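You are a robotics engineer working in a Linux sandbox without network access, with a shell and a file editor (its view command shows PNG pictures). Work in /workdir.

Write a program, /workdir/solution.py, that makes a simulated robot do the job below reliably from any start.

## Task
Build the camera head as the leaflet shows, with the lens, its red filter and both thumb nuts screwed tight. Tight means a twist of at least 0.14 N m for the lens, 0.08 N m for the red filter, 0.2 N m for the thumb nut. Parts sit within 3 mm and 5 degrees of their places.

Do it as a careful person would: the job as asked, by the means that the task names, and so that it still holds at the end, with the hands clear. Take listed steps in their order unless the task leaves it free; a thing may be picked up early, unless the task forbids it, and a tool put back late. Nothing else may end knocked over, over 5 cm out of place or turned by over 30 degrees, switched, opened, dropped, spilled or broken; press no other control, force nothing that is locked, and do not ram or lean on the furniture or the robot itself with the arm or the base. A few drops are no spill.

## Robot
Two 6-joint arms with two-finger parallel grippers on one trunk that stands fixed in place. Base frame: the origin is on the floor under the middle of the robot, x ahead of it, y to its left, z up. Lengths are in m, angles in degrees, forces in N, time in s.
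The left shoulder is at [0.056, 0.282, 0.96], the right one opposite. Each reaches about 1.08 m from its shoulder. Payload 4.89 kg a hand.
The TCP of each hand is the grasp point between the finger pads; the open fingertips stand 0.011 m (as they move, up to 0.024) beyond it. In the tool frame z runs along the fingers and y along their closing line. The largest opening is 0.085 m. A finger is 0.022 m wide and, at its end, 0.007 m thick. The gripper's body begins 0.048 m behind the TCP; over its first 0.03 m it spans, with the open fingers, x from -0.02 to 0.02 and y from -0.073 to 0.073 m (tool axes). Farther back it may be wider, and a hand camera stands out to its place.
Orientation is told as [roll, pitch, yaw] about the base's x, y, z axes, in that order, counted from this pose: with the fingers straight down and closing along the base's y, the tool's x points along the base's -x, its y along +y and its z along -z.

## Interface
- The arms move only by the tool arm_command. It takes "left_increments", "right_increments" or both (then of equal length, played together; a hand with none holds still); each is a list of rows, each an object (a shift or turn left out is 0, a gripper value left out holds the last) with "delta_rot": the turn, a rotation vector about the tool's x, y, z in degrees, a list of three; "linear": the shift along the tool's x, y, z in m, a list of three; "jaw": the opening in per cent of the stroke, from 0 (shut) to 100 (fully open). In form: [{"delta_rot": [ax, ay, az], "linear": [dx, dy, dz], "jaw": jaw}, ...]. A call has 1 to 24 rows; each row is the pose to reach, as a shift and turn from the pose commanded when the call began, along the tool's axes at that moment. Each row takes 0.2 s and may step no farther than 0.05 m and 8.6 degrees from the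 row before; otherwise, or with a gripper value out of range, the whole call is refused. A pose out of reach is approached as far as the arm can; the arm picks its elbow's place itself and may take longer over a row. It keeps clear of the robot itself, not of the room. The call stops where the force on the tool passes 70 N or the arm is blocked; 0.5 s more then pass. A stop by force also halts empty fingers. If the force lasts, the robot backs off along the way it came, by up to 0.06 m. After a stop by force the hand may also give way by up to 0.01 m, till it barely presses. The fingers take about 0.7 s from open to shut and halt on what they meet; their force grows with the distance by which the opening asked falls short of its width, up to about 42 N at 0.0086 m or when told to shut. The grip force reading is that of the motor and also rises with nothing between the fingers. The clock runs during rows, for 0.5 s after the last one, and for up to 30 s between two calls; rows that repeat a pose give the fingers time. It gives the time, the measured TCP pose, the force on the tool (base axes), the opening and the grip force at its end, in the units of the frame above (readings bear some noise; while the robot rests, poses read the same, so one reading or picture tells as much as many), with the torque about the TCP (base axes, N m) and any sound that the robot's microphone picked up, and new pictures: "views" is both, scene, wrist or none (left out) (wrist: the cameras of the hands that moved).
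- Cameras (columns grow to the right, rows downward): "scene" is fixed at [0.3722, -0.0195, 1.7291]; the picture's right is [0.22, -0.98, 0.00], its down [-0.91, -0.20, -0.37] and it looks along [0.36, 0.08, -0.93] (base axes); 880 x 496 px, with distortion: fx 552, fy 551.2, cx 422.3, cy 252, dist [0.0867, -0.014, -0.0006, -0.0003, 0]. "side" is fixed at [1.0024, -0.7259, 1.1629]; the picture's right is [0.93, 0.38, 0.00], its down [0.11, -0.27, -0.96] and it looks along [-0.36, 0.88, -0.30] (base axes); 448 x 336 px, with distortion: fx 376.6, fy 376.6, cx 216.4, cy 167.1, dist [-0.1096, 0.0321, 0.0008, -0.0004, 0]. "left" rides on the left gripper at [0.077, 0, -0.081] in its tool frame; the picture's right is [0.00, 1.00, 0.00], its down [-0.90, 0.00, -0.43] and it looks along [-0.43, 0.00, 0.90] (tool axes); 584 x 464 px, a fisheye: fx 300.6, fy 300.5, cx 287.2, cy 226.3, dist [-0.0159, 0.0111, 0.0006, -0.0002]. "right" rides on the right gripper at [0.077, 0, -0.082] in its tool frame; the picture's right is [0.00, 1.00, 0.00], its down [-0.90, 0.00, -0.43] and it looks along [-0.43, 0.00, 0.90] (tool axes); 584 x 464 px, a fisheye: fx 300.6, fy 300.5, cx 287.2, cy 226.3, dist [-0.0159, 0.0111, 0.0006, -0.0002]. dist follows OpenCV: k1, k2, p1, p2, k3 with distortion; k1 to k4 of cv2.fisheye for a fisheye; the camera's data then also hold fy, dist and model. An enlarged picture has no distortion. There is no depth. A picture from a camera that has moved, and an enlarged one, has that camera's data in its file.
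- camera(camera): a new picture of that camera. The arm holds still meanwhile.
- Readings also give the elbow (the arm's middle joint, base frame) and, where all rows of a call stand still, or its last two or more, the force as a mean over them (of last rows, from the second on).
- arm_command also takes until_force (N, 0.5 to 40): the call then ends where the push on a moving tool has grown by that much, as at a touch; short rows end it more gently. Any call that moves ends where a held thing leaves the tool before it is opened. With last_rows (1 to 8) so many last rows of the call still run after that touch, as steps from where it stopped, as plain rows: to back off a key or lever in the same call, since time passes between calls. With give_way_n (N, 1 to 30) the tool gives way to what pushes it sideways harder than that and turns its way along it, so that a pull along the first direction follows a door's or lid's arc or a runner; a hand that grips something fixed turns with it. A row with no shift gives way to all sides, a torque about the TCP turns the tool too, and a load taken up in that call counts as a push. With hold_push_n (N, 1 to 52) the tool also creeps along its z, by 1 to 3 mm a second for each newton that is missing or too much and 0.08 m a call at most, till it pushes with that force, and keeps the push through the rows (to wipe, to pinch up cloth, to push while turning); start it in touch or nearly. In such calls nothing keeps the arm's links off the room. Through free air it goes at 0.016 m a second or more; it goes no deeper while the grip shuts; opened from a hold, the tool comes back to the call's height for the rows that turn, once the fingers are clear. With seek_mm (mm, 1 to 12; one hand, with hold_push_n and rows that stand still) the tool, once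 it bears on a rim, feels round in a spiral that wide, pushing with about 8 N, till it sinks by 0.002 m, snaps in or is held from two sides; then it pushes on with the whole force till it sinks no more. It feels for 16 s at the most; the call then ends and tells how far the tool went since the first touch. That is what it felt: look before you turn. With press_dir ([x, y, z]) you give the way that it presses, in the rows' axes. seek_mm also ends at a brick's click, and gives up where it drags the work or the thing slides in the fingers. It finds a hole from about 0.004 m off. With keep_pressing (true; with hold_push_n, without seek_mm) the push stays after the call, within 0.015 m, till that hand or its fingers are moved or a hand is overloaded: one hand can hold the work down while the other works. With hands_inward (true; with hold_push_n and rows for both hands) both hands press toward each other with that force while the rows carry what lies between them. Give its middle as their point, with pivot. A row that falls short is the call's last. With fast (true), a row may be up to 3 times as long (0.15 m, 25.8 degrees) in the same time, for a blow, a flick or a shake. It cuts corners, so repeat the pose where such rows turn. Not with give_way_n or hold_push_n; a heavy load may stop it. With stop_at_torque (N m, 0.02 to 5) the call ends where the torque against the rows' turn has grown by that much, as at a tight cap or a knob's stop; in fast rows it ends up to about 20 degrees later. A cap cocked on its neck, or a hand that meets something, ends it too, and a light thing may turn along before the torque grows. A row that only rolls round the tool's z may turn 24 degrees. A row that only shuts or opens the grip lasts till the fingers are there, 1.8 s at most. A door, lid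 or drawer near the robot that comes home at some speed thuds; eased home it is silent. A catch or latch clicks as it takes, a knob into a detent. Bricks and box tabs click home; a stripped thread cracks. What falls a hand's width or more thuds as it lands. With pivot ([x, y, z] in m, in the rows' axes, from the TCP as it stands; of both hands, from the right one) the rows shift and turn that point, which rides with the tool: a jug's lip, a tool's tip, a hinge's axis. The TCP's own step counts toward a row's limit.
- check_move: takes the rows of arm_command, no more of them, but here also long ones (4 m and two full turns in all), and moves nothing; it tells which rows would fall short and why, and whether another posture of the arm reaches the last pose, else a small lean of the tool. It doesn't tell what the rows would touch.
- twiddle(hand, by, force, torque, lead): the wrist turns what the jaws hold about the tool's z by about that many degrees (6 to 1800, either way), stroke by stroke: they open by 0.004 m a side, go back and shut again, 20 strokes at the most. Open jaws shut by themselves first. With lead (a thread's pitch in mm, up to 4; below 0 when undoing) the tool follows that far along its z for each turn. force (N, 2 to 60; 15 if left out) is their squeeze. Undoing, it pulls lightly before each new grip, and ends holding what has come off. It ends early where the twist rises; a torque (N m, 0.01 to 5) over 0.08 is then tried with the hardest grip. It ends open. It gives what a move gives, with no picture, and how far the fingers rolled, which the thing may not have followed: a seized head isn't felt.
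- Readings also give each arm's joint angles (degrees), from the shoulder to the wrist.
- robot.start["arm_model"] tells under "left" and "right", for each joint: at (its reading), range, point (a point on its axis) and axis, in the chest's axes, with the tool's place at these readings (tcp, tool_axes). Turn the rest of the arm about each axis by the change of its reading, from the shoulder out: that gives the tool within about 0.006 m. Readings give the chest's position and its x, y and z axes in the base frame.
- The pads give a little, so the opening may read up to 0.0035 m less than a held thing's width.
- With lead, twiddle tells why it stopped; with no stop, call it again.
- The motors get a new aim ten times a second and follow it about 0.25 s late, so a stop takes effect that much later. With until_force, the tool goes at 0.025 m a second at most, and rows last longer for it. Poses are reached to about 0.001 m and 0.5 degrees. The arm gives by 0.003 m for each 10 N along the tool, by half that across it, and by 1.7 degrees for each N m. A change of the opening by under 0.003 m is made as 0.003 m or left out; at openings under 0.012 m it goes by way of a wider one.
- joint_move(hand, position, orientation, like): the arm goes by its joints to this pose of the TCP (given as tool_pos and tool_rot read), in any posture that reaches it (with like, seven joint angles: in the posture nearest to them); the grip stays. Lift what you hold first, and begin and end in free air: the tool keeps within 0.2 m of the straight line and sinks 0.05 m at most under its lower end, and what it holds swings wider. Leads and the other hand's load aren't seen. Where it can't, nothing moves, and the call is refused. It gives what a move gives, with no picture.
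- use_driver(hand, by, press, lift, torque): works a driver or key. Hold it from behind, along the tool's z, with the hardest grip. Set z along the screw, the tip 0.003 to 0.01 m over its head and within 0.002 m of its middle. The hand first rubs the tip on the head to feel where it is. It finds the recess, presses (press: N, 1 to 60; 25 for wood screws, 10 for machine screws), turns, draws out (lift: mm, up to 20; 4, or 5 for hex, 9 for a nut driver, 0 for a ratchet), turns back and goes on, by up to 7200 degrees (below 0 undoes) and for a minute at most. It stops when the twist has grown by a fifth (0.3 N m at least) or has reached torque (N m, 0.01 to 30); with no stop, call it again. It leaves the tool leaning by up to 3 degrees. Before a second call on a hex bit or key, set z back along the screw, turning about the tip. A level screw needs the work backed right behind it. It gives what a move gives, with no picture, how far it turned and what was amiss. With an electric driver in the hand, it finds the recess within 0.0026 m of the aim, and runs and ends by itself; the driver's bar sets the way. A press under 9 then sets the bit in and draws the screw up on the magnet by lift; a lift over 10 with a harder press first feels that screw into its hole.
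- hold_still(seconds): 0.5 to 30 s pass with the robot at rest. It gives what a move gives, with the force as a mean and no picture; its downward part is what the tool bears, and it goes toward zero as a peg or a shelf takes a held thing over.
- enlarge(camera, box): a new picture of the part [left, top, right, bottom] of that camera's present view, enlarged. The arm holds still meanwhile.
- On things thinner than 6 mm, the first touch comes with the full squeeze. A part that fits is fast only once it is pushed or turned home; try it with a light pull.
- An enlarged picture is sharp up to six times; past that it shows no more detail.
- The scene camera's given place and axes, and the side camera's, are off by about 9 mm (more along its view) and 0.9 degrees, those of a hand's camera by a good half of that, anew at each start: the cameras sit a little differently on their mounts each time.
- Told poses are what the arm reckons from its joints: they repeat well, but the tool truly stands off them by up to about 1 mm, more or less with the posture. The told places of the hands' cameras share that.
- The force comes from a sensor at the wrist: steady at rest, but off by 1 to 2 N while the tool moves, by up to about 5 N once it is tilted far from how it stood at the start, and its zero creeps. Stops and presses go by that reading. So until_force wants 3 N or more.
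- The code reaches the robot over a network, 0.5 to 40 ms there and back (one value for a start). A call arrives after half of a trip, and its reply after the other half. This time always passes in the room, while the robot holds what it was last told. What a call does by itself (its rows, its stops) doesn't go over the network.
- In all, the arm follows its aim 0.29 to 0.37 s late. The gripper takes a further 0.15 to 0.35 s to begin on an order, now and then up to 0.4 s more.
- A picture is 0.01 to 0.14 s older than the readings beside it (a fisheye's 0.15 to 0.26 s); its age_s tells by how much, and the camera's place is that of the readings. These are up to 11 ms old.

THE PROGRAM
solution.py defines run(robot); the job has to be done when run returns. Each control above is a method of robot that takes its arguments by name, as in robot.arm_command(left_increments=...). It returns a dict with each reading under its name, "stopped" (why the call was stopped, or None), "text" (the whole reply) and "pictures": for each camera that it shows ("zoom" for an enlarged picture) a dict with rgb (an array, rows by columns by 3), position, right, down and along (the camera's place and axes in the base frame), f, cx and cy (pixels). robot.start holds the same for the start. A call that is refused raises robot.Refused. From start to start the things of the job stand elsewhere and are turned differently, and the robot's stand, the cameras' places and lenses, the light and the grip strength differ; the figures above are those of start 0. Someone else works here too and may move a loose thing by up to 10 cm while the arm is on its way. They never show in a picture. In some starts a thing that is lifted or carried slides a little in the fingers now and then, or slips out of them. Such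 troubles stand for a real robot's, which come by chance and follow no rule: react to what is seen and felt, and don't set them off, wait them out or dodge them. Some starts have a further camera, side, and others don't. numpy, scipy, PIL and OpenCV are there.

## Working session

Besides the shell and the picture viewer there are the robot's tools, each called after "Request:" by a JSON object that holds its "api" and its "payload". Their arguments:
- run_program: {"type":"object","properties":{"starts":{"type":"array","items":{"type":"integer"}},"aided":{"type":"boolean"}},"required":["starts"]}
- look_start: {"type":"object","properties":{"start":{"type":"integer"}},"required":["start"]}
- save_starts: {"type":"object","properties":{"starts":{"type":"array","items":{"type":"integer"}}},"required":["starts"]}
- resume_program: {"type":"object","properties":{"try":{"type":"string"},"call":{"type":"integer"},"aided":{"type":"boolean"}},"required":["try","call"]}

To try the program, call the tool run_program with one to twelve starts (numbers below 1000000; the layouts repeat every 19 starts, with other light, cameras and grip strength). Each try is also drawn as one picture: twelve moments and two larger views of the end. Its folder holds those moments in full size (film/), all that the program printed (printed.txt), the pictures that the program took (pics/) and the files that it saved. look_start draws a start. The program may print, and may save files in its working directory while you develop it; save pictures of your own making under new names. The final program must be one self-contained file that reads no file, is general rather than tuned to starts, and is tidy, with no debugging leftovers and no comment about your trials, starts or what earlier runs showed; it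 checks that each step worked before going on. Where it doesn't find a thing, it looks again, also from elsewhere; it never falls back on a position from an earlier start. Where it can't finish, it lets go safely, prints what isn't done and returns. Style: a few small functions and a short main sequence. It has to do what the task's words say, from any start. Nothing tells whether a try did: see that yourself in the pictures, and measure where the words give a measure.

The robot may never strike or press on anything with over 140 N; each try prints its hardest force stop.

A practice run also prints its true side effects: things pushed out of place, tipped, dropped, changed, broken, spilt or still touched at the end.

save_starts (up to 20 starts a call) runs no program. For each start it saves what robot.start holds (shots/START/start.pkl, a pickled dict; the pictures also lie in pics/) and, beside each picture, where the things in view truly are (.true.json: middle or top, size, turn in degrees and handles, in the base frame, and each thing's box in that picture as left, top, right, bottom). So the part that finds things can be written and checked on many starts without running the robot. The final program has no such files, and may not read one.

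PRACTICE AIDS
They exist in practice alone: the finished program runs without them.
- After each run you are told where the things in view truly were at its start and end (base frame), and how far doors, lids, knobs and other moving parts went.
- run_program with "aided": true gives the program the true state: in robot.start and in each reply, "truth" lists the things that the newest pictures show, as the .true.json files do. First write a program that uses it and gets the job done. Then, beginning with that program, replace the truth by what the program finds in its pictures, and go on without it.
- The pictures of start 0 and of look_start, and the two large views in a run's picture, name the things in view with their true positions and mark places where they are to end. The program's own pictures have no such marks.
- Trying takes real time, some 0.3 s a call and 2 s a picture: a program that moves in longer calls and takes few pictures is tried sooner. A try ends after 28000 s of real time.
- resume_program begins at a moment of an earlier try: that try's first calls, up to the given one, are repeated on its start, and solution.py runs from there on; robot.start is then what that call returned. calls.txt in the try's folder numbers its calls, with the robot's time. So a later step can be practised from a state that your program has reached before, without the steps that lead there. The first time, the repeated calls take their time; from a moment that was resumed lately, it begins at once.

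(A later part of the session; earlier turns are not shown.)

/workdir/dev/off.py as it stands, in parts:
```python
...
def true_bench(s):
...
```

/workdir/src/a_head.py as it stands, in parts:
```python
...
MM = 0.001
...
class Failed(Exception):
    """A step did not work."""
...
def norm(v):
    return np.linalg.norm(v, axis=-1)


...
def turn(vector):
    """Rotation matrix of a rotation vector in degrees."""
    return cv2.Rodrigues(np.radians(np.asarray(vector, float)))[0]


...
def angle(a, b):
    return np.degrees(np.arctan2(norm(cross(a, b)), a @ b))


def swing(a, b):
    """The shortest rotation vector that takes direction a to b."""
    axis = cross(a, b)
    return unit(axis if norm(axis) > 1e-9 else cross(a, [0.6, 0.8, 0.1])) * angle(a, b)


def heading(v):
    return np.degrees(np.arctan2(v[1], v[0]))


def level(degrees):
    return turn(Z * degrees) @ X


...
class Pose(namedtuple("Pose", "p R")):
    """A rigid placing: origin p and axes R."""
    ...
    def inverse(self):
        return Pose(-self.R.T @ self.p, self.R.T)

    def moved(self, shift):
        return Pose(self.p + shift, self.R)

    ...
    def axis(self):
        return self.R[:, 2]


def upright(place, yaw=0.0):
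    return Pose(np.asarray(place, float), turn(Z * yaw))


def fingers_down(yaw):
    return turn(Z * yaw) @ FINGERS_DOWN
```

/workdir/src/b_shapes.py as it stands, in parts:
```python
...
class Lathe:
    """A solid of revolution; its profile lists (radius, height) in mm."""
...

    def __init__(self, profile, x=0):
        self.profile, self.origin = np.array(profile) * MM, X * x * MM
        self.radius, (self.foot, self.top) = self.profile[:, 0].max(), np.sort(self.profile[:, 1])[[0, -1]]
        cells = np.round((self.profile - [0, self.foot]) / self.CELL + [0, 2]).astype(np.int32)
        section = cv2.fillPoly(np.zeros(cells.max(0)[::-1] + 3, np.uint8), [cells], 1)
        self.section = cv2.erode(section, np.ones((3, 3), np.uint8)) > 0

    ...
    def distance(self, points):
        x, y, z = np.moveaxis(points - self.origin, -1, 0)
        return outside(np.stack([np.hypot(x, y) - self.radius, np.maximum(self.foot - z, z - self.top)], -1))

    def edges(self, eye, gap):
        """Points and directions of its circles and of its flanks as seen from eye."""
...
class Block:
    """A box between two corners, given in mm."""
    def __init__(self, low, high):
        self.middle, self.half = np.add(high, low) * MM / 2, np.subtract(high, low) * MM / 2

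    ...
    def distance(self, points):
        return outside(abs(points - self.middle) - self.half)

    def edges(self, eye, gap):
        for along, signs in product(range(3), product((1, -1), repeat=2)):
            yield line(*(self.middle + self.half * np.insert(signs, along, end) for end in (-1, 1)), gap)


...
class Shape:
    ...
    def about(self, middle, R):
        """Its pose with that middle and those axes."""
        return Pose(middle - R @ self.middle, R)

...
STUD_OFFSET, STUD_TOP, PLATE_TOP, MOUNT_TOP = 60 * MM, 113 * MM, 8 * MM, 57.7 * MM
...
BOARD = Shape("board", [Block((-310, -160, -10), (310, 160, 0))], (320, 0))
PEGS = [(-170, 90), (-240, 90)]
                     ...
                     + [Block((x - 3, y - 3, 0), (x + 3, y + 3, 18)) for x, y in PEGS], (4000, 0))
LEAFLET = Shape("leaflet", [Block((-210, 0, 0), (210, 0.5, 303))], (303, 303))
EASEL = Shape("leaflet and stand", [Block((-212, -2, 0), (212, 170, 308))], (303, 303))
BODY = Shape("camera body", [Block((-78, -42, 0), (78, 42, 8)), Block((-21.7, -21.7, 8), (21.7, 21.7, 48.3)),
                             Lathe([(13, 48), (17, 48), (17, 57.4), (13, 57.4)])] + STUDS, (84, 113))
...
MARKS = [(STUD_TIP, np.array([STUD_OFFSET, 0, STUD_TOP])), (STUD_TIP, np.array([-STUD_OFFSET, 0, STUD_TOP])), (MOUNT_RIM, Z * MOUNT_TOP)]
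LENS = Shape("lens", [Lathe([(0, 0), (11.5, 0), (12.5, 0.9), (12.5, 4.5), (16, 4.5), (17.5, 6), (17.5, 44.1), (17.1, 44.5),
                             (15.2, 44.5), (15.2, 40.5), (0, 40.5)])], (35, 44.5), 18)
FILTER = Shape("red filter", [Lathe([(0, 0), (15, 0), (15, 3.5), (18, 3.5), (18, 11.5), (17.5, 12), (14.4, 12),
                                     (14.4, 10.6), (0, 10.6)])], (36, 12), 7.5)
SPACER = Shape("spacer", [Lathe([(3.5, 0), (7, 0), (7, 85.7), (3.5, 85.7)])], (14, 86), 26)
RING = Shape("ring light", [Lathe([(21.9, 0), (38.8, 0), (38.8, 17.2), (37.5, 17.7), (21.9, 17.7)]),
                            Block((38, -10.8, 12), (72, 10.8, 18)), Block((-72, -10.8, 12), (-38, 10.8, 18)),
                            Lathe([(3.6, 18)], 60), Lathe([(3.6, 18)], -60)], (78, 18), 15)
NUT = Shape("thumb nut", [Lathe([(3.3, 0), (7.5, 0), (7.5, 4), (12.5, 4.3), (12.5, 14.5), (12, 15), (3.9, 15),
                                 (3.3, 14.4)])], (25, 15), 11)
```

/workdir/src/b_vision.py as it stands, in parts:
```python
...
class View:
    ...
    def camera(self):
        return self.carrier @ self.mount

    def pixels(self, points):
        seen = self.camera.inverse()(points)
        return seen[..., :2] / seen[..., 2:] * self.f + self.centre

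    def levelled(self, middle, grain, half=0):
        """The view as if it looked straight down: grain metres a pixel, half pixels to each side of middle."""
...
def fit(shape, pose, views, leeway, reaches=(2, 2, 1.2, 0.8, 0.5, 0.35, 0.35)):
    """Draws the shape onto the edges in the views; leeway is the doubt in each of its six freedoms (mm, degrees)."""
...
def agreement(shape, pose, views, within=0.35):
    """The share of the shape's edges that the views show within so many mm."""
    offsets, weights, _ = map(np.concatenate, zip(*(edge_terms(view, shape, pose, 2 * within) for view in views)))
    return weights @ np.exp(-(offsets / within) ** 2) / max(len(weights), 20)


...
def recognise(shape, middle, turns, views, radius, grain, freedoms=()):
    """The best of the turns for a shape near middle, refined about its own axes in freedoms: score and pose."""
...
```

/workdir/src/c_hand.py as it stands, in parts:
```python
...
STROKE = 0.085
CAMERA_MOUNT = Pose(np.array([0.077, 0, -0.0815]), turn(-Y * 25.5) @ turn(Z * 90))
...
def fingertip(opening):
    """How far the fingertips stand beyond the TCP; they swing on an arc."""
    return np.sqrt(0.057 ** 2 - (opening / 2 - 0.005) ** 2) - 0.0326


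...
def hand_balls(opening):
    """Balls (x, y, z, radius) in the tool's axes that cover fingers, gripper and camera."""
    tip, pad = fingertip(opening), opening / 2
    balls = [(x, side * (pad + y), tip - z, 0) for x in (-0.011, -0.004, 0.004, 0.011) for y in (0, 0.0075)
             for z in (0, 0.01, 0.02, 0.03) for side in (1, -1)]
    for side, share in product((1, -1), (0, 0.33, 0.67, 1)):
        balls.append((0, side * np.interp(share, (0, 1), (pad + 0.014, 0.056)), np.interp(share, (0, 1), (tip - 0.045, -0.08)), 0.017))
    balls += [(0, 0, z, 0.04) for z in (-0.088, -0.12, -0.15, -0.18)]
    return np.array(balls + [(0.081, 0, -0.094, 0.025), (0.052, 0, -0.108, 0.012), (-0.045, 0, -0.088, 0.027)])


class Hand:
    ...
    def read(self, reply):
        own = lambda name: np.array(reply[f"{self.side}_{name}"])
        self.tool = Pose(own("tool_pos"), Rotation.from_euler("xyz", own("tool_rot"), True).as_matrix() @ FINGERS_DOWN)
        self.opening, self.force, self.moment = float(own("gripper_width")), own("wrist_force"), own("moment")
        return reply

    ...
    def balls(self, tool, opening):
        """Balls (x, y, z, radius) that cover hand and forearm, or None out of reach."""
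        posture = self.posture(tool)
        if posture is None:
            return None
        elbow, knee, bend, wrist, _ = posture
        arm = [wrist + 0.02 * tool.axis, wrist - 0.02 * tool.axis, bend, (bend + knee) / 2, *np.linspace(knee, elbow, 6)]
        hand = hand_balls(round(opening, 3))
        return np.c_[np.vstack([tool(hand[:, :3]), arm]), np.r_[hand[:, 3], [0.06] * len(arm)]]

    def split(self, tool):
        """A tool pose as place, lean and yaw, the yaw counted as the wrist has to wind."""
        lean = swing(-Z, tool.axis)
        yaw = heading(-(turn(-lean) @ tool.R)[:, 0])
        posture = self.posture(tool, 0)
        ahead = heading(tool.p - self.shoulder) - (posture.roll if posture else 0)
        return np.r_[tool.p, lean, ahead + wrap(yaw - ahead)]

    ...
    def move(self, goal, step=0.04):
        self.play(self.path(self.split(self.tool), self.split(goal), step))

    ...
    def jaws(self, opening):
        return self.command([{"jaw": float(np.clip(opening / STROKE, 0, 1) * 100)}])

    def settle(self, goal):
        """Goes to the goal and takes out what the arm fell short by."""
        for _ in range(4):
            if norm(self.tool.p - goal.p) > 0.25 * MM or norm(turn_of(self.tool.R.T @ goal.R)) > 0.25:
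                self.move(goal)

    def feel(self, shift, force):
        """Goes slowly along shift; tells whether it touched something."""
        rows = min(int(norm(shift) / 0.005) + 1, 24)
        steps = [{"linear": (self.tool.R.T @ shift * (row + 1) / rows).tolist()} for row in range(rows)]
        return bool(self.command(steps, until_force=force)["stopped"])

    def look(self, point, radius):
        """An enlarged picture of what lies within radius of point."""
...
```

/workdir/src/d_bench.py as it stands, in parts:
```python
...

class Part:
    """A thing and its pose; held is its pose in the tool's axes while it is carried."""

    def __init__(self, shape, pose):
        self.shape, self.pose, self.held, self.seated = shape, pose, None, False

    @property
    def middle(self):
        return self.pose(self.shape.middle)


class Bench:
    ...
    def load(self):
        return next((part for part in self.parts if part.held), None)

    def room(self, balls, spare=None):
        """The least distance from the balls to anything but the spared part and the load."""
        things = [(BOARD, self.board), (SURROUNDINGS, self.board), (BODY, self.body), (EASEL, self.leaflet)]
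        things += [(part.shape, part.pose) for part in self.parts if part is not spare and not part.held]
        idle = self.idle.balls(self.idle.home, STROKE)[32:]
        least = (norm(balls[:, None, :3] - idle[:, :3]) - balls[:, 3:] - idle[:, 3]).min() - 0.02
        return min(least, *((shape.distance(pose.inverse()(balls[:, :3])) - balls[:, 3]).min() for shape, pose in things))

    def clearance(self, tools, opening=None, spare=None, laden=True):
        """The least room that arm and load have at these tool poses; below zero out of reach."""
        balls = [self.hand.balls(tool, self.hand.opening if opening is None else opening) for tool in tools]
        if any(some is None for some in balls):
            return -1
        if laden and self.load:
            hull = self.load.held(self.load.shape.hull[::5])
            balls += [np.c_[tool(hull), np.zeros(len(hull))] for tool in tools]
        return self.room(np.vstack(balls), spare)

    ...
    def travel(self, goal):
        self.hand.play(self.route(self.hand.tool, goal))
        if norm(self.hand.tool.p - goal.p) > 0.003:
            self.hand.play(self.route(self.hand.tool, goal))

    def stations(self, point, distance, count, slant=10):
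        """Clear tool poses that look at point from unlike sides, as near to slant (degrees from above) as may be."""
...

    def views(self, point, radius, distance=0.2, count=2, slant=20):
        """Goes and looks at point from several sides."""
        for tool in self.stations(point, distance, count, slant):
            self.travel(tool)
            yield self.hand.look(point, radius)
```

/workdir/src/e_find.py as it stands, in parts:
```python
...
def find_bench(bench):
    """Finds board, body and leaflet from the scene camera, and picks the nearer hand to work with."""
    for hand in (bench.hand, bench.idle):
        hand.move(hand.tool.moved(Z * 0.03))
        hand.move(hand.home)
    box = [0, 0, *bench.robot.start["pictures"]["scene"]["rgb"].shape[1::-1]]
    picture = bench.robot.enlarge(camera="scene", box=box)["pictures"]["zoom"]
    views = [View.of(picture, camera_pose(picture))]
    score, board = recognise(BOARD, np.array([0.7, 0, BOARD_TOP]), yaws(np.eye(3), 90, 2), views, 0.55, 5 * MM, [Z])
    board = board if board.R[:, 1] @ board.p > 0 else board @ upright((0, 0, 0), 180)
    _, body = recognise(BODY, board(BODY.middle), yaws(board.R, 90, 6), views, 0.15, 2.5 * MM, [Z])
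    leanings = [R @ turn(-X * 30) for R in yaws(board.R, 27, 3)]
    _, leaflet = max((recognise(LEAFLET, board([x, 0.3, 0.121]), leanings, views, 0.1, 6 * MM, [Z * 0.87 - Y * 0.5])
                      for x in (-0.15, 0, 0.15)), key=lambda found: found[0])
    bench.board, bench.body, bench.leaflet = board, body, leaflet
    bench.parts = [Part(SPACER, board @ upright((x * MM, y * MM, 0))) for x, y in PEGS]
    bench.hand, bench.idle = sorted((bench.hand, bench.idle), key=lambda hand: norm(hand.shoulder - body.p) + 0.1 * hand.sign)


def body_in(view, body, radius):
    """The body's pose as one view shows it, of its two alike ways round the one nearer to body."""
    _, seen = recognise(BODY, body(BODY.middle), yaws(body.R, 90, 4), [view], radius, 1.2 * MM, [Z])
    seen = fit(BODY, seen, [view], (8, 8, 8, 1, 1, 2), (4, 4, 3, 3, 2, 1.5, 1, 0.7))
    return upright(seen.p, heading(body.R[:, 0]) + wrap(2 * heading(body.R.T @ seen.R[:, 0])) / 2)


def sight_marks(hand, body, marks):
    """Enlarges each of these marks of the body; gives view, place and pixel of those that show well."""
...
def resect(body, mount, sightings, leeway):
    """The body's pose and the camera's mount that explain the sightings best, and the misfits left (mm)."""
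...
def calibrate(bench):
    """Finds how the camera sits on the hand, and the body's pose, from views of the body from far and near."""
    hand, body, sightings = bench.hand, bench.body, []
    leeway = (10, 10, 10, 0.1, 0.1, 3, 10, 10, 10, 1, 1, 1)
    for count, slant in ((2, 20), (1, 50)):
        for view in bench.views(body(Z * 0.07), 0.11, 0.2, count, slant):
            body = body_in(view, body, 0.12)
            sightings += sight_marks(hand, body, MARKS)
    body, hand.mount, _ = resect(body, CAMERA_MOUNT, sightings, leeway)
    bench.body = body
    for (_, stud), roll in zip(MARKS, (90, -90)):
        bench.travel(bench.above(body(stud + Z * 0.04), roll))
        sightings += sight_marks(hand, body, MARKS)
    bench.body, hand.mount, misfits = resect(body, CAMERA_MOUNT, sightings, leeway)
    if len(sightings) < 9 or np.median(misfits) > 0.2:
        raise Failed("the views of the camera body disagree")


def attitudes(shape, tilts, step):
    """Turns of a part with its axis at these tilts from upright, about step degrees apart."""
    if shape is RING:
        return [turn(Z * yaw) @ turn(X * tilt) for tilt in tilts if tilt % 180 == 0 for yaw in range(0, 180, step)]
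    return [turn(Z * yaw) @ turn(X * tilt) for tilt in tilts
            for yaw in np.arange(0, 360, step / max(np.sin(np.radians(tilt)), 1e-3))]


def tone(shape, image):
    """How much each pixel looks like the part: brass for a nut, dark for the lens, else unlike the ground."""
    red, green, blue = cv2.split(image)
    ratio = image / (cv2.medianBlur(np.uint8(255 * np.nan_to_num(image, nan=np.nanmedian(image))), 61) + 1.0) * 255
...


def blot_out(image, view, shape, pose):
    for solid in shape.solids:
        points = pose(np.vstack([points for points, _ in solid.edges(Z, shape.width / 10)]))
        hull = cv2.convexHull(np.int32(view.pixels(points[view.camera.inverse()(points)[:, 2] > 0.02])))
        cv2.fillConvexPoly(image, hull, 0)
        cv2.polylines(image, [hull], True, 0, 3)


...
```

```bash
cd /workdir; python3 - <<'E'
s=open('src/b_shapes.py').read()
a=s.index('PEGS ='); b=s.index('LEAFLET =')
s=s[:a]+'''PEGS = Shape("pegs", [Lathe([(0, 0), (3, 0), (3, 18), (0, 18)], x, 90) for x in (-170, -240)], (6, 18))
SURROUNDINGS = Shape("table and walls", [Block((-2000, -2000, -200), (2000, 2000, -10)), Block((-2000, 450, 0), (2000, 900, 2000)),
                                         Block((-2000, -100, 0), (-720, 450, 2000)), Block((650, -2000, 0), (2000, 450, 300))], (4000, 0))
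'''+s[b:]
s=s.replace('''    def __init__(self, profile, x=0):
        self.profile, self.origin = np.array(profile) * MM, X * x * MM''','''    def __init__(self, profile, x=0, y=0):
        self.profile, self.origin = np.array(profile) * MM, np.array([x, y, 0]) * MM''')
open('src/b_shapes.py','w').write(s)

s=open('src/d_bench.py').read()
a=s.index('    def room'); b=s.index('    def clearance')
s=s[:a]+'''    def things(self, spare=None):
        """Shapes and poses of all that stands on board and table, but for the spared part and the load."""
        parts = [(part.shape, part.pose) for part in self.parts if part.pose and part is not spare and not part.held]
        return [(PEGS, self.board), (BODY, self.body), (EASEL, self.leaflet)] + parts

    def room(self, balls, spare=None):
        """The least distance from the balls (x, y, z, radius) to anything."""
        idle = self.idle.balls(self.idle.home, STROKE)[-25:]
        to_idle = (norm(balls[:, None, :3] - idle[:, :3]) - idle[:, 3] - 0.02).min(1)
        to_things = distance_to([(BOARD, self.board), (SURROUNDINGS, self.board)] + self.things(spare), balls[:, :3])
        return (np.minimum(to_idle, to_things) - balls[:, 3]).min()

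'''+s[b:]
s=s.replace('''class Part:''','''def distance_to(things, points):
    return np.min([shape.distance(pose.inverse()(points)) for shape, pose in things], 0)


class Part:''').replace("def __init__(self, shape, pose):\n        self.shape, self.pose, self.held, self.seated = shape, pose, None, False","def __init__(self, shape, pose=None):\n        self.shape, self.pose, self.held, self.seated = shape, pose, None, False")
s=s.replace('''    def views(self''','''    def above(self, point, roll):
        """The tool pose at point with the fingers down and the wrist at about that roll, leaning only if it must."""
        ahead = heading(point - self.hand.shoulder)
        tools = (Pose(point, turn(-level(ahead + 90) * lean) @ fingers_down(ahead - 10 * self.hand.sign * -1 - roll)) for lean in range(0, 45, 5))
        for tool in tools:
            if self.clearance([tool]) > 0.008:
                return tool
        raise Failed("the camera body is out of reach")

    def views(self''').replace("ahead - 10 * self.hand.sign * -1 - roll","ahead + 10 * self.hand.sign - roll")
open('src/d_bench.py','w').write(s)

s=open('src/e_find.py').read()
s=s.replace('''    bench.parts = [Part(SPACER, board @ upright((x * MM, y * MM, 0))) for x, y in PEGS]
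''','')
s=s.replace('''    body, hand.mount, _ = resect(body, CAMERA_MOUNT, sightings, leeway)
    bench.body = body
''','''    body, hand.mount, _ = resect(body, CAMERA_MOUNT, sightings, leeway)
    shift = body.p - bench.body.p
    bench.board, bench.leaflet, bench.body = bench.board.moved(shift), bench.leaflet.moved(shift), body
''')
s=s.replace('''    hand, body, sightings = bench.hand, bench.body, []
''','''    hand, body, sightings = bench.hand, bench.body, []
    bench.parts = [Part(SPACER, bench.board @ upright(peg.origin)) for peg in PEGS.solids]
''')
a=s.index('def blot_out')
s=s[:a]+'''def blot_out(image, view, solid, pose):
    points = pose(np.vstack([points for points, _ in solid.edges(Z, 0.01)]))
    hull = cv2.convexHull(np.int32(view.pixels(points[view.camera.inverse()(points)[:, 2] > 0.02])))
    cv2.fillConvexPoly(image, hull, 0)
    cv2.polylines(image, [hull], True, 0, 3)


def candidates(bench, shape, sweep):
    """Poses at which a part of that shape may lie in the sweep's views, apart from known things, likeliest first."""
    known = [(solid, part.pose) for part in bench.parts if part.pose and (shape is not NUT or part.shape is NUT)
             for solid in part.shape.solids]
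    known += [(LEAFLET.solids[0], bench.leaflet)] + [(solid, bench.body) for solid in BODY.solids[1:] if shape is not NUT]
    seeds, found, grain, half = [], [], 2 * MM, 100
    for place, view in sweep:
        flat = view.levelled(place, grain, half)
        likeness = tone(shape, flat.image)
        for solid, pose in known:
            blot_out(likeness, flat, solid, pose)
        near, far = (cv2.GaussianBlur(likeness, (0, 0), share * shape.width / grain) for share in (0.3, 0.9))
        likeness = 1.2 * near - 2 * far
        for row, column in np.argwhere((likeness == cv2.dilate(likeness, np.ones((15, 15)))) & (likeness > 0.04)):
            seeds.append((likeness[row, column], place + [(column - half) * grain, (half - row) * grain, shape.height / 2], view))
    for likeness, middle, view in sorted(seeds, key=lambda seed: -seed[0])[:40 if shape is SPACER else 12]:
        score, pose = recognise(shape, middle, attitudes(shape, (0, 40, 90, 180), 12), [view], 0.7 * shape.reach,
                                max(1.2 * MM, shape.reach / 40), shape.freedoms)
        found.append((score + likeness / 2, pose))
    return [pose for score, pose in sorted(found, key=lambda entry: -entry[0]) if score > 0.45]


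def sweep(bench, places):
    """Views from high up of these places (x, y in the board's axes)."""
    places = [bench.board([x, y, 0]) for x, y in places]
    return [(place, view) for place in places for view in bench.views(place, 0.17, 0.35, 1, 10)]


WHOLE_BOARD = [(x, -0.08) for x in (0.3, 0.1, -0.1, -0.3)] + [(x, 0.15) for x in (-0.3, -0.1, 0.1, 0.3)]


def survey(bench):
    """Looks over the board, puts board and leaflet right and notes where each part seems to lie."""
    seen = sweep(bench, WHOLE_BOARD)
    views = [view for _, view in seen]
    bench.board = fit(BOARD, bench.board, views, (8, 8, 0, 0, 0, 1.5), (12, 8, 5, 3, 2))
    bench.leaflet = fit(LEAFLET, bench.leaflet, views, (10, 10, 5, 1, 1.5, 1.5), (15, 10, 6, 4, 2))
    bench.parts = [Part(SPACER, bench.board @ upright(peg.origin)) for peg in PEGS.solids]
    for shape in (RING, NUT, NUT, FILTER, LENS):
        bench.parts.append(Part(shape, *candidates(bench, shape, seen)[:1]))


def measure(bench, part):
    """Looks at the part from near and fits it in all attitudes; tells whether it is there."""
    shape, found = part.shape, [(0, None)]
    views = list(bench.views(part.middle, shape.reach + 0.02))
    for tilts in ((0, 20), (40, 55), (75, 90, 105), (125, 140), (160, 180)):
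        turns = attitudes(shape, tilts, 12)
        if turns and len(views) > 1 and max(score for score, _ in found) < 0.62:
            _, pose = recognise(shape, part.middle, turns, views, 0.02, shape.reach / 22, shape.freedoms)
            _, pose = recognise(shape, pose(shape.middle), [pose.R], views, shape.reach / 8, shape.reach / 45, shape.freedoms)
            pose = fit(shape, pose, views, (3, 3, 3, 5, 5, 5 * (shape is RING)), (1.5, 1, 0.7, 0.5, 0.35, 0.35))
            gap = bench.room(np.c_[pose(shape.hull), np.zeros(len(shape.hull))], part)
            found.append((agreement(shape, pose, views) - 0.12 * min(abs(gap) / 0.004, 1) ** 2, pose))
    score, pose = max(found, key=lambda entry: entry[0])
    if score < 0.3:
        return False
    if shape is SPACER and pose.axis[2] < 0:
        pose = shape.about(pose(shape.middle), pose.R @ turn(X * 180))
    if angle(pose.axis, Z) < 4:
        pose = fit(shape, shape.about(pose(shape.middle), turn(swing(pose.axis, Z)) @ pose.R), views, (1, 1, 1, 0, 0, shape is RING), (0.5, 0.35))
    part.pose = pose
    return True


def locate(bench, part):
    """Measures the part; where it isn't there, looks round that place, then over the board and the table beside it."""
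    if part.pose and measure(bench, part):
        return
    last = [[bench.board.inverse()(part.middle)[:2]]] if part.pose else []
    for places in last + [WHOLE_BOARD, [(x * 1.5, y * 1.5) for x, y in WHOLE_BOARD]]:
        part.pose = None
        for part.pose in distinct(part.shape, candidates(bench, part.shape, sweep(bench, places)))[:3]:
            if measure(bench, part):
                return
    part.pose = None
    raise Failed(f"the {part.shape.name} is nowhere to be seen")


def distinct(shape, poses):
    """The poses that lie apart from all before them."""
    middles = np.array([pose(shape.middle) for pose in poses])
    return [pose for index, pose in enumerate(poses) if (norm(middles[:index] - middles[index]) > 0.02).all()]


def inspect(bench):
    """Looks at the body from right above and measures its pose anew; gives the wide view."""
    hand = bench.hand
    for roll in (0, 70, -70):
        bench.travel(bench.above(bench.body(Z * (STUD_TOP + 0.05)), roll))
        view = hand.look(bench.body(Z * 0.06), 0.1)
        body = body_in(view, bench.body, 0.12)
        if agreement(BODY, body, [view], 0.7) > 0.2:
            bench.body = body = body.moved(Z * (bench.body.p - body.p))
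            sightings = list(sight_marks(hand, body, MARKS[:2]))
            if sightings:
                bench.body = resect(body, hand.mount, sightings, (2, 2, 0, 0, 0, 1) + (0,) * 6)[0]
                return
    raise Failed("the camera body doesn't show where it stood")
'''
open('src/e_find.py','w').write(s)
s=open('src/c_hand.py').read()
s=s.replace("balls += [(0, 0, z, 0.04) for z in (-0.088, -0.12, -0.15, -0.18)]","balls += [(0, 0, z, 0.044) for z in (-0.092, -0.12, -0.15, -0.18)]").replace("[(0.081, 0, -0.094, 0.025), (0.052, 0, -0.108, 0.012), (-0.045, 0, -0.088, 0.027)]","[(0.081, 0, -0.094, 0.032), (0.052, 0, -0.108, 0.016), (-0.045, 0, -0.088, 0.03)]").replace("[0.06] * len(arm)","[0.065] * len(arm)")
open('src/c_hand.py','w').write(s)
E
cat > src/f_handle.py <<'E'


# ---------------------------------------------------------------- picking up and setting down

APPROACH, LIFT = 0.045, 0.04
Grip = namedtuple("Grip", "tool opening straight")


def backed(tool, distance=APPROACH):
    return tool.moved(-tool.axis * distance)


def hold(shape, spin, tilt, aside, depth):
    """The tool's pose in the part's axes; with tilt and aside 0 and depth 1 it takes the part straight from its top."""
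    R = fingers_down(spin) @ turn(Y * tilt)
    return Pose(Z * (shape.height - shape.grip / 2) - R @ [aside, 0, fingertip(shape.width) - depth * shape.grip / 2], R)


def free_spots(bench, part):
    """Places on the board with room round them and within easy reach, best first."""
    spots = bench.board([(x, y, 0) for x in np.arange(-0.26, 0.27, 0.02) for y in np.arange(-0.11, 0.12, 0.02)])
    room = distance_to(bench.things(part), spots + Z * 0.01) - part.shape.reach
    cost = 0.15 * norm(spots - bench.body.p) + 0.1 * norm(spots - bench.hand.shoulder) - np.minimum(room, 0.07)
    chosen = []
    for spot in spots[np.argsort(cost)]:
        tool = Pose(spot + Z * 0.12, fingers_down(heading(spot - bench.hand.shoulder)))
        if len(chosen) < 5 and all(norm(spot - other) > 0.07 for other in chosen) and bench.hand.posture(tool, 0.02):
            chosen.append(spot)
    return chosen


def set_down_pose(bench, part, held, spots, tilts):
    """A tool pose that rests the part so held on a spot, its axis at one of the tilts, or None."""
    shape, opening = part.shape, min(part.shape.width + 0.014, STROKE)
    unspin = turn(Z * (90 - heading(held.R[1])))
    for tilt, spot in product(tilts, spots):
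        R = turn(Y * tilt) @ unspin
        rest = Pose(-R @ shape.middle * [1, 1, 0] - Z * (shape.hull @ R[2]).min(), R)
        tools = [upright(spot, yaw) @ rest @ held.inverse() for yaw in range(0, 360, 15)]
        tools = [tool for tool in tools if angle(tool.axis, -Z) < 75 and bench.hand.posture(tool, 0.02)]
        for tool in sorted(tools, key=lambda tool: abs(bench.hand.posture(tool).roll)):
            near = [tool, backed(tool, 0.02), backed(tool), tool.moved(Z * 0.02)]
            if min(bench.clearance(near, width, part, False) for width in (shape.width, opening + 0.01)) > 1 * MM:
                return tool
    return None


def choose_grip(bench, part):
    """The best clear grip: straight from the top if that can be, else one with which to stand the part up elsewhere."""
    shape, options, spots = part.shape, [], free_spots(bench, part)
    ways = [(0, 1), (0, 0.6), (6 * MM, 1), (-6 * MM, 1), (6 * MM, 0.5), (-6 * MM, 0.5)]
    for spin, tilt in product(range(0, 360, 10), range(-180, 180, 10)):
        tool = part.pose @ hold(shape, spin, tilt, 0, 1)
        lean, posture = angle(tool.axis, -Z), bench.hand.posture(tool)
        if lean < 66 and posture:
            cost = (lean ** 2 + min(tilt ** 2, 6000)) / 60 + abs(posture.roll) / 15 + 60 * abs(tool.R[2, 1])
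            cost += 40 * abs(np.sin(np.radians(spin))) * (shape is RING)
            for way, (tier, gap) in product(ways, enumerate((0.024, 0.014, 0.007))):
                straight = tilt == 0 and way == ways[0]
                options.append((cost + 15 * tier + 12 * ways.index(way) - 150 * straight, spin, (tilt, *way), gap, straight))

    @cache
    def can_set_down(way, tilts):
        return set_down_pose(bench, part, hold(shape, 0, *way).inverse(), spots, tilts) is not None

    for tilts in ((0,), (90, -90)):
        for _, spin, way, gap, straight in sorted(options):
            tool, opening = part.pose @ hold(shape, spin, *way), min(shape.width + gap, STROKE)
            if (bench.clearance([tool], opening) > 1.2 * MM and bench.clearance([backed(tool, 0.02), backed(tool)], opening) > 1.2 * MM
                    and bench.clearance([tool, tool.moved(Z * LIFT)], shape.width, part) > 1.2 * MM
                    and (straight or can_set_down(way, tilts))):
                return Grip(tool, min(opening, shape.width + 0.014), straight)
    raise Failed(f"no clear grip on the {shape.name}")


def pick(bench, part, grip):
    hand, shape = bench.hand, part.shape
    hand.jaws(grip.opening)
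    bench.travel(backed(grip.tool))
    view = hand.look(part.middle, shape.reach + 0.01)
    pose = fit(shape, part.pose, [view], (0.5, 0.5, 0.1, 0, 0, 0.5 * (shape is RING)), (1, 0.7, 0.5, 0.35))
    if agreement(shape, pose, [view]) < 0.25:
        raise Failed(f"the {shape.name} has been moved")
    tool, part.pose = pose @ part.pose.inverse() @ grip.tool, pose
    hand.settle(backed(tool, shape.grip + 0.008))
    if hand.feel(tool.p - hand.tool.p, 6):
        hand.move(backed(tool))
        raise Failed(f"the fingers met something at the {shape.name}")
    hand.settle(tool)
    held = hand.tool.inverse() @ pose
    hand.jaws(0)
    if not -0.0045 < hand.opening - shape.width < 0.002:
        hand.jaws(grip.opening)
        hand.move(backed(tool))
        raise Failed(f"the grip on the {shape.name} missed")
    part.held = shape.about(held(shape.middle) * [1, 0, 1], held.R @ turn(Z * (heading(held.R[1]) - 90) * (shape is not RING)))
    hand.move(tool.moved(Z * LIFT), 0.015)


def regard(bench, part):
    """Measures how the part sits in the fingers, where it may have slid."""
    hand, shape = bench.hand, part.shape
    view = hand.look(hand.tool(part.held(shape.middle)), shape.reach + 0.008)
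    expected, best = view.carrier @ part.held, (0, None)
    for drop, tilt in product((0, 0.003, 0.006, -0.003, 0.01), (0, 7, -7, 15, -15)):
        if best[0] < 0.55:
            guess = shape.about(expected(shape.middle) - Z * drop, expected.R @ turn(Y * tilt))
            pose = fit(shape, guess, [view], (1, 0.3, 1, 0.3, 2, 2 * (shape is RING)))
            best = max(best, (agreement(shape, pose, [view]), pose), key=lambda entry: entry[0])
    if best[0] < 0.25:
        raise Failed(f"the {shape.name} doesn't show in the fingers")
    part.held = view.carrier.inverse() @ best[1]


def let_go(bench, part):
    hand = bench.hand
    part.pose, part.held = hand.tool @ part.held, None
    hand.jaws(part.shape.width + 0.014)
    hand.move(backed(hand.tool), 0.02)


def set_down(bench, part):
    """Rests the held part on a free spot, upright if the grip allows."""
    hand, spots = bench.hand, free_spots(bench, part)
    tool = set_down_pose(bench, part, part.held, spots, (0, 90, -90))
    if not tool:
        raise Failed(f"no place to set the {part.shape.name} down")
    rest = tool @ part.held
    bench.travel(tool.moved(Z * 0.025))
    regard(bench, part)
    tool = rest @ part.held.inverse()
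    hand.settle(tool.moved(Z * 0.005))
    hand.feel(-Z * 0.012, 3)
    let_go(bench, part)


def fetch(bench, part):
    """Ends with the part held straight from its top, by way of free spots where it lies awkwardly."""
    for _ in range(4):
        locate(bench, part)
        grip = choose_grip(bench, part)
        pick(bench, part, grip)
        if grip.straight:
            return
        set_down(bench, part)
    raise Failed(f"the {part.shape.name} won't stand upright")
E
cat > dev/t10.py <<'E'
exec(open('/workdir/dev/off.py').read())
SEATS={LENS:[(0,53.7)],FILTER:[(0,94.5)],SPACER:[(60,8),(-60,8)],RING:[(0,82)],NUT:[(60,100),(-60,100)]}
for s in map(int,sys.argv[1:]) if sys.argv[1:] else range(19):
    b=true_bench(s); t0=time.time(); out=[]; h=b.hand
    for shape in (LENS,FILTER,SPACER,RING,NUT):
        for part,(x,z) in zip([p for p in b.parts if p.shape is shape],SEATS[shape]):
            o=shape.name.split()[-1][:4]+'(%d)'%angle(part.pose.axis,Z)
            if shape is SPACER and part.pose.axis[2]<0: pass
            try:
              for k in range(4):
                for t in b.stations(part.middle,.2,2,20): b.travel(t)
                g=choose_grip(b,part); h.opening=g.opening; b.travel(backed(g.tool)); held=g.tool.inverse()@part.pose
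                o+=' [lean%d t%d r%d g%d a%d]'%(angle(g.tool.axis,-Z),angle(held.axis,-Z),h.posture(g.tool).roll,(g.opening-shape.width)*1000+.5,round(held(Z*(shape.height-shape.grip/2))[0]*1000)) if not(g.straight and angle(g.tool.axis,-Z)<1 and g.opening>min(.084,shape.width+.013)) else ''
                part.held=held; h.tool=g.tool.moved(Z*LIFT); h.opening=shape.width
                if g.straight: break
                t=set_down_pose(b,part,held,free_spots(b,part),(0,90,-90)); b.travel(t.moved(Z*.025)); part.pose=t@held; part.held=None; h.tool=backed(t); h.opening=min(.085,shape.width+.014)
                o+='>(%d,%d)r%d'%(*(b.board.inverse()(part.pose.p)[:2]*100),h.posture(t).roll)
              seat=b.body@upright((x*MM,0,z*MM))
              tools=[seat@upright((0,0,0),yaw)@part.held.inverse() for yaw in range(0,360,180 if shape is RING else 15)]
              ok=[t for t in tools if b.clearance([t,t.moved(Z*(max(.113-z*MM,0)+.025))],min(.085,shape.width+.01),laden=False)>.002]
              o+=' ok%d'%len(ok)
              t=min(ok,key=lambda t:abs(h.posture(t).roll)); b.travel(t.moved(Z*(max(.113-z*MM,0)+.025))); part.pose=t@part.held; part.held=None; h.tool=backed(t); h.opening=min(.085,shape.width+.014)
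              b.travel(b.above(b.body(Z*.163),0))
            except (Failed,ValueError) as e: o+=' FAIL '+str(e); part.held=None
            out.append(o)
    print(s,'%.0fs cpu %.0f'%(b.rows*.2,time.time()-t0),' | '.join(out),flush=True)
E
python3 dev/t10.py
```

```text
0 133s cpu 3 lens(89) [lean49 t40 r-45 g14 a0]>(5,-10)r4 ok22 | filt(0) ok23 | spac(0) ok19 | spac(0) ok18 | ligh(0) [lean29 t29 r6 g7 a6]>(-19,-7)r-4 ok2 | nut(0) ok23 | nut(0) ok23
1 141s cpu 3 lens(89) [lean29 t59 r-115 g14 a0]>(11,-8)r12 ok22 | filt(0) ok23 | spac(0) ok19 | spac(0) ok18 | ligh(11) [lean11 t0 r-66 g7 a0] ok2 | nut(0) ok22 | nut(49) [lean40 t10 r37 g14 a0]>(5,-9)r1 ok23Traceback (most recent call last):
  File "/workdir/dev/t10.py", line 19, in <module>
    tools=[seat@upright((0,0,0),yaw)@part.held.inverse() for yaw in range(0,360,180 if shape is RING else 15)]
                                     ^^^^^^^^^^^^^^^^^
AttributeError: 'NoneType' object has no attribute 'inverse'
```

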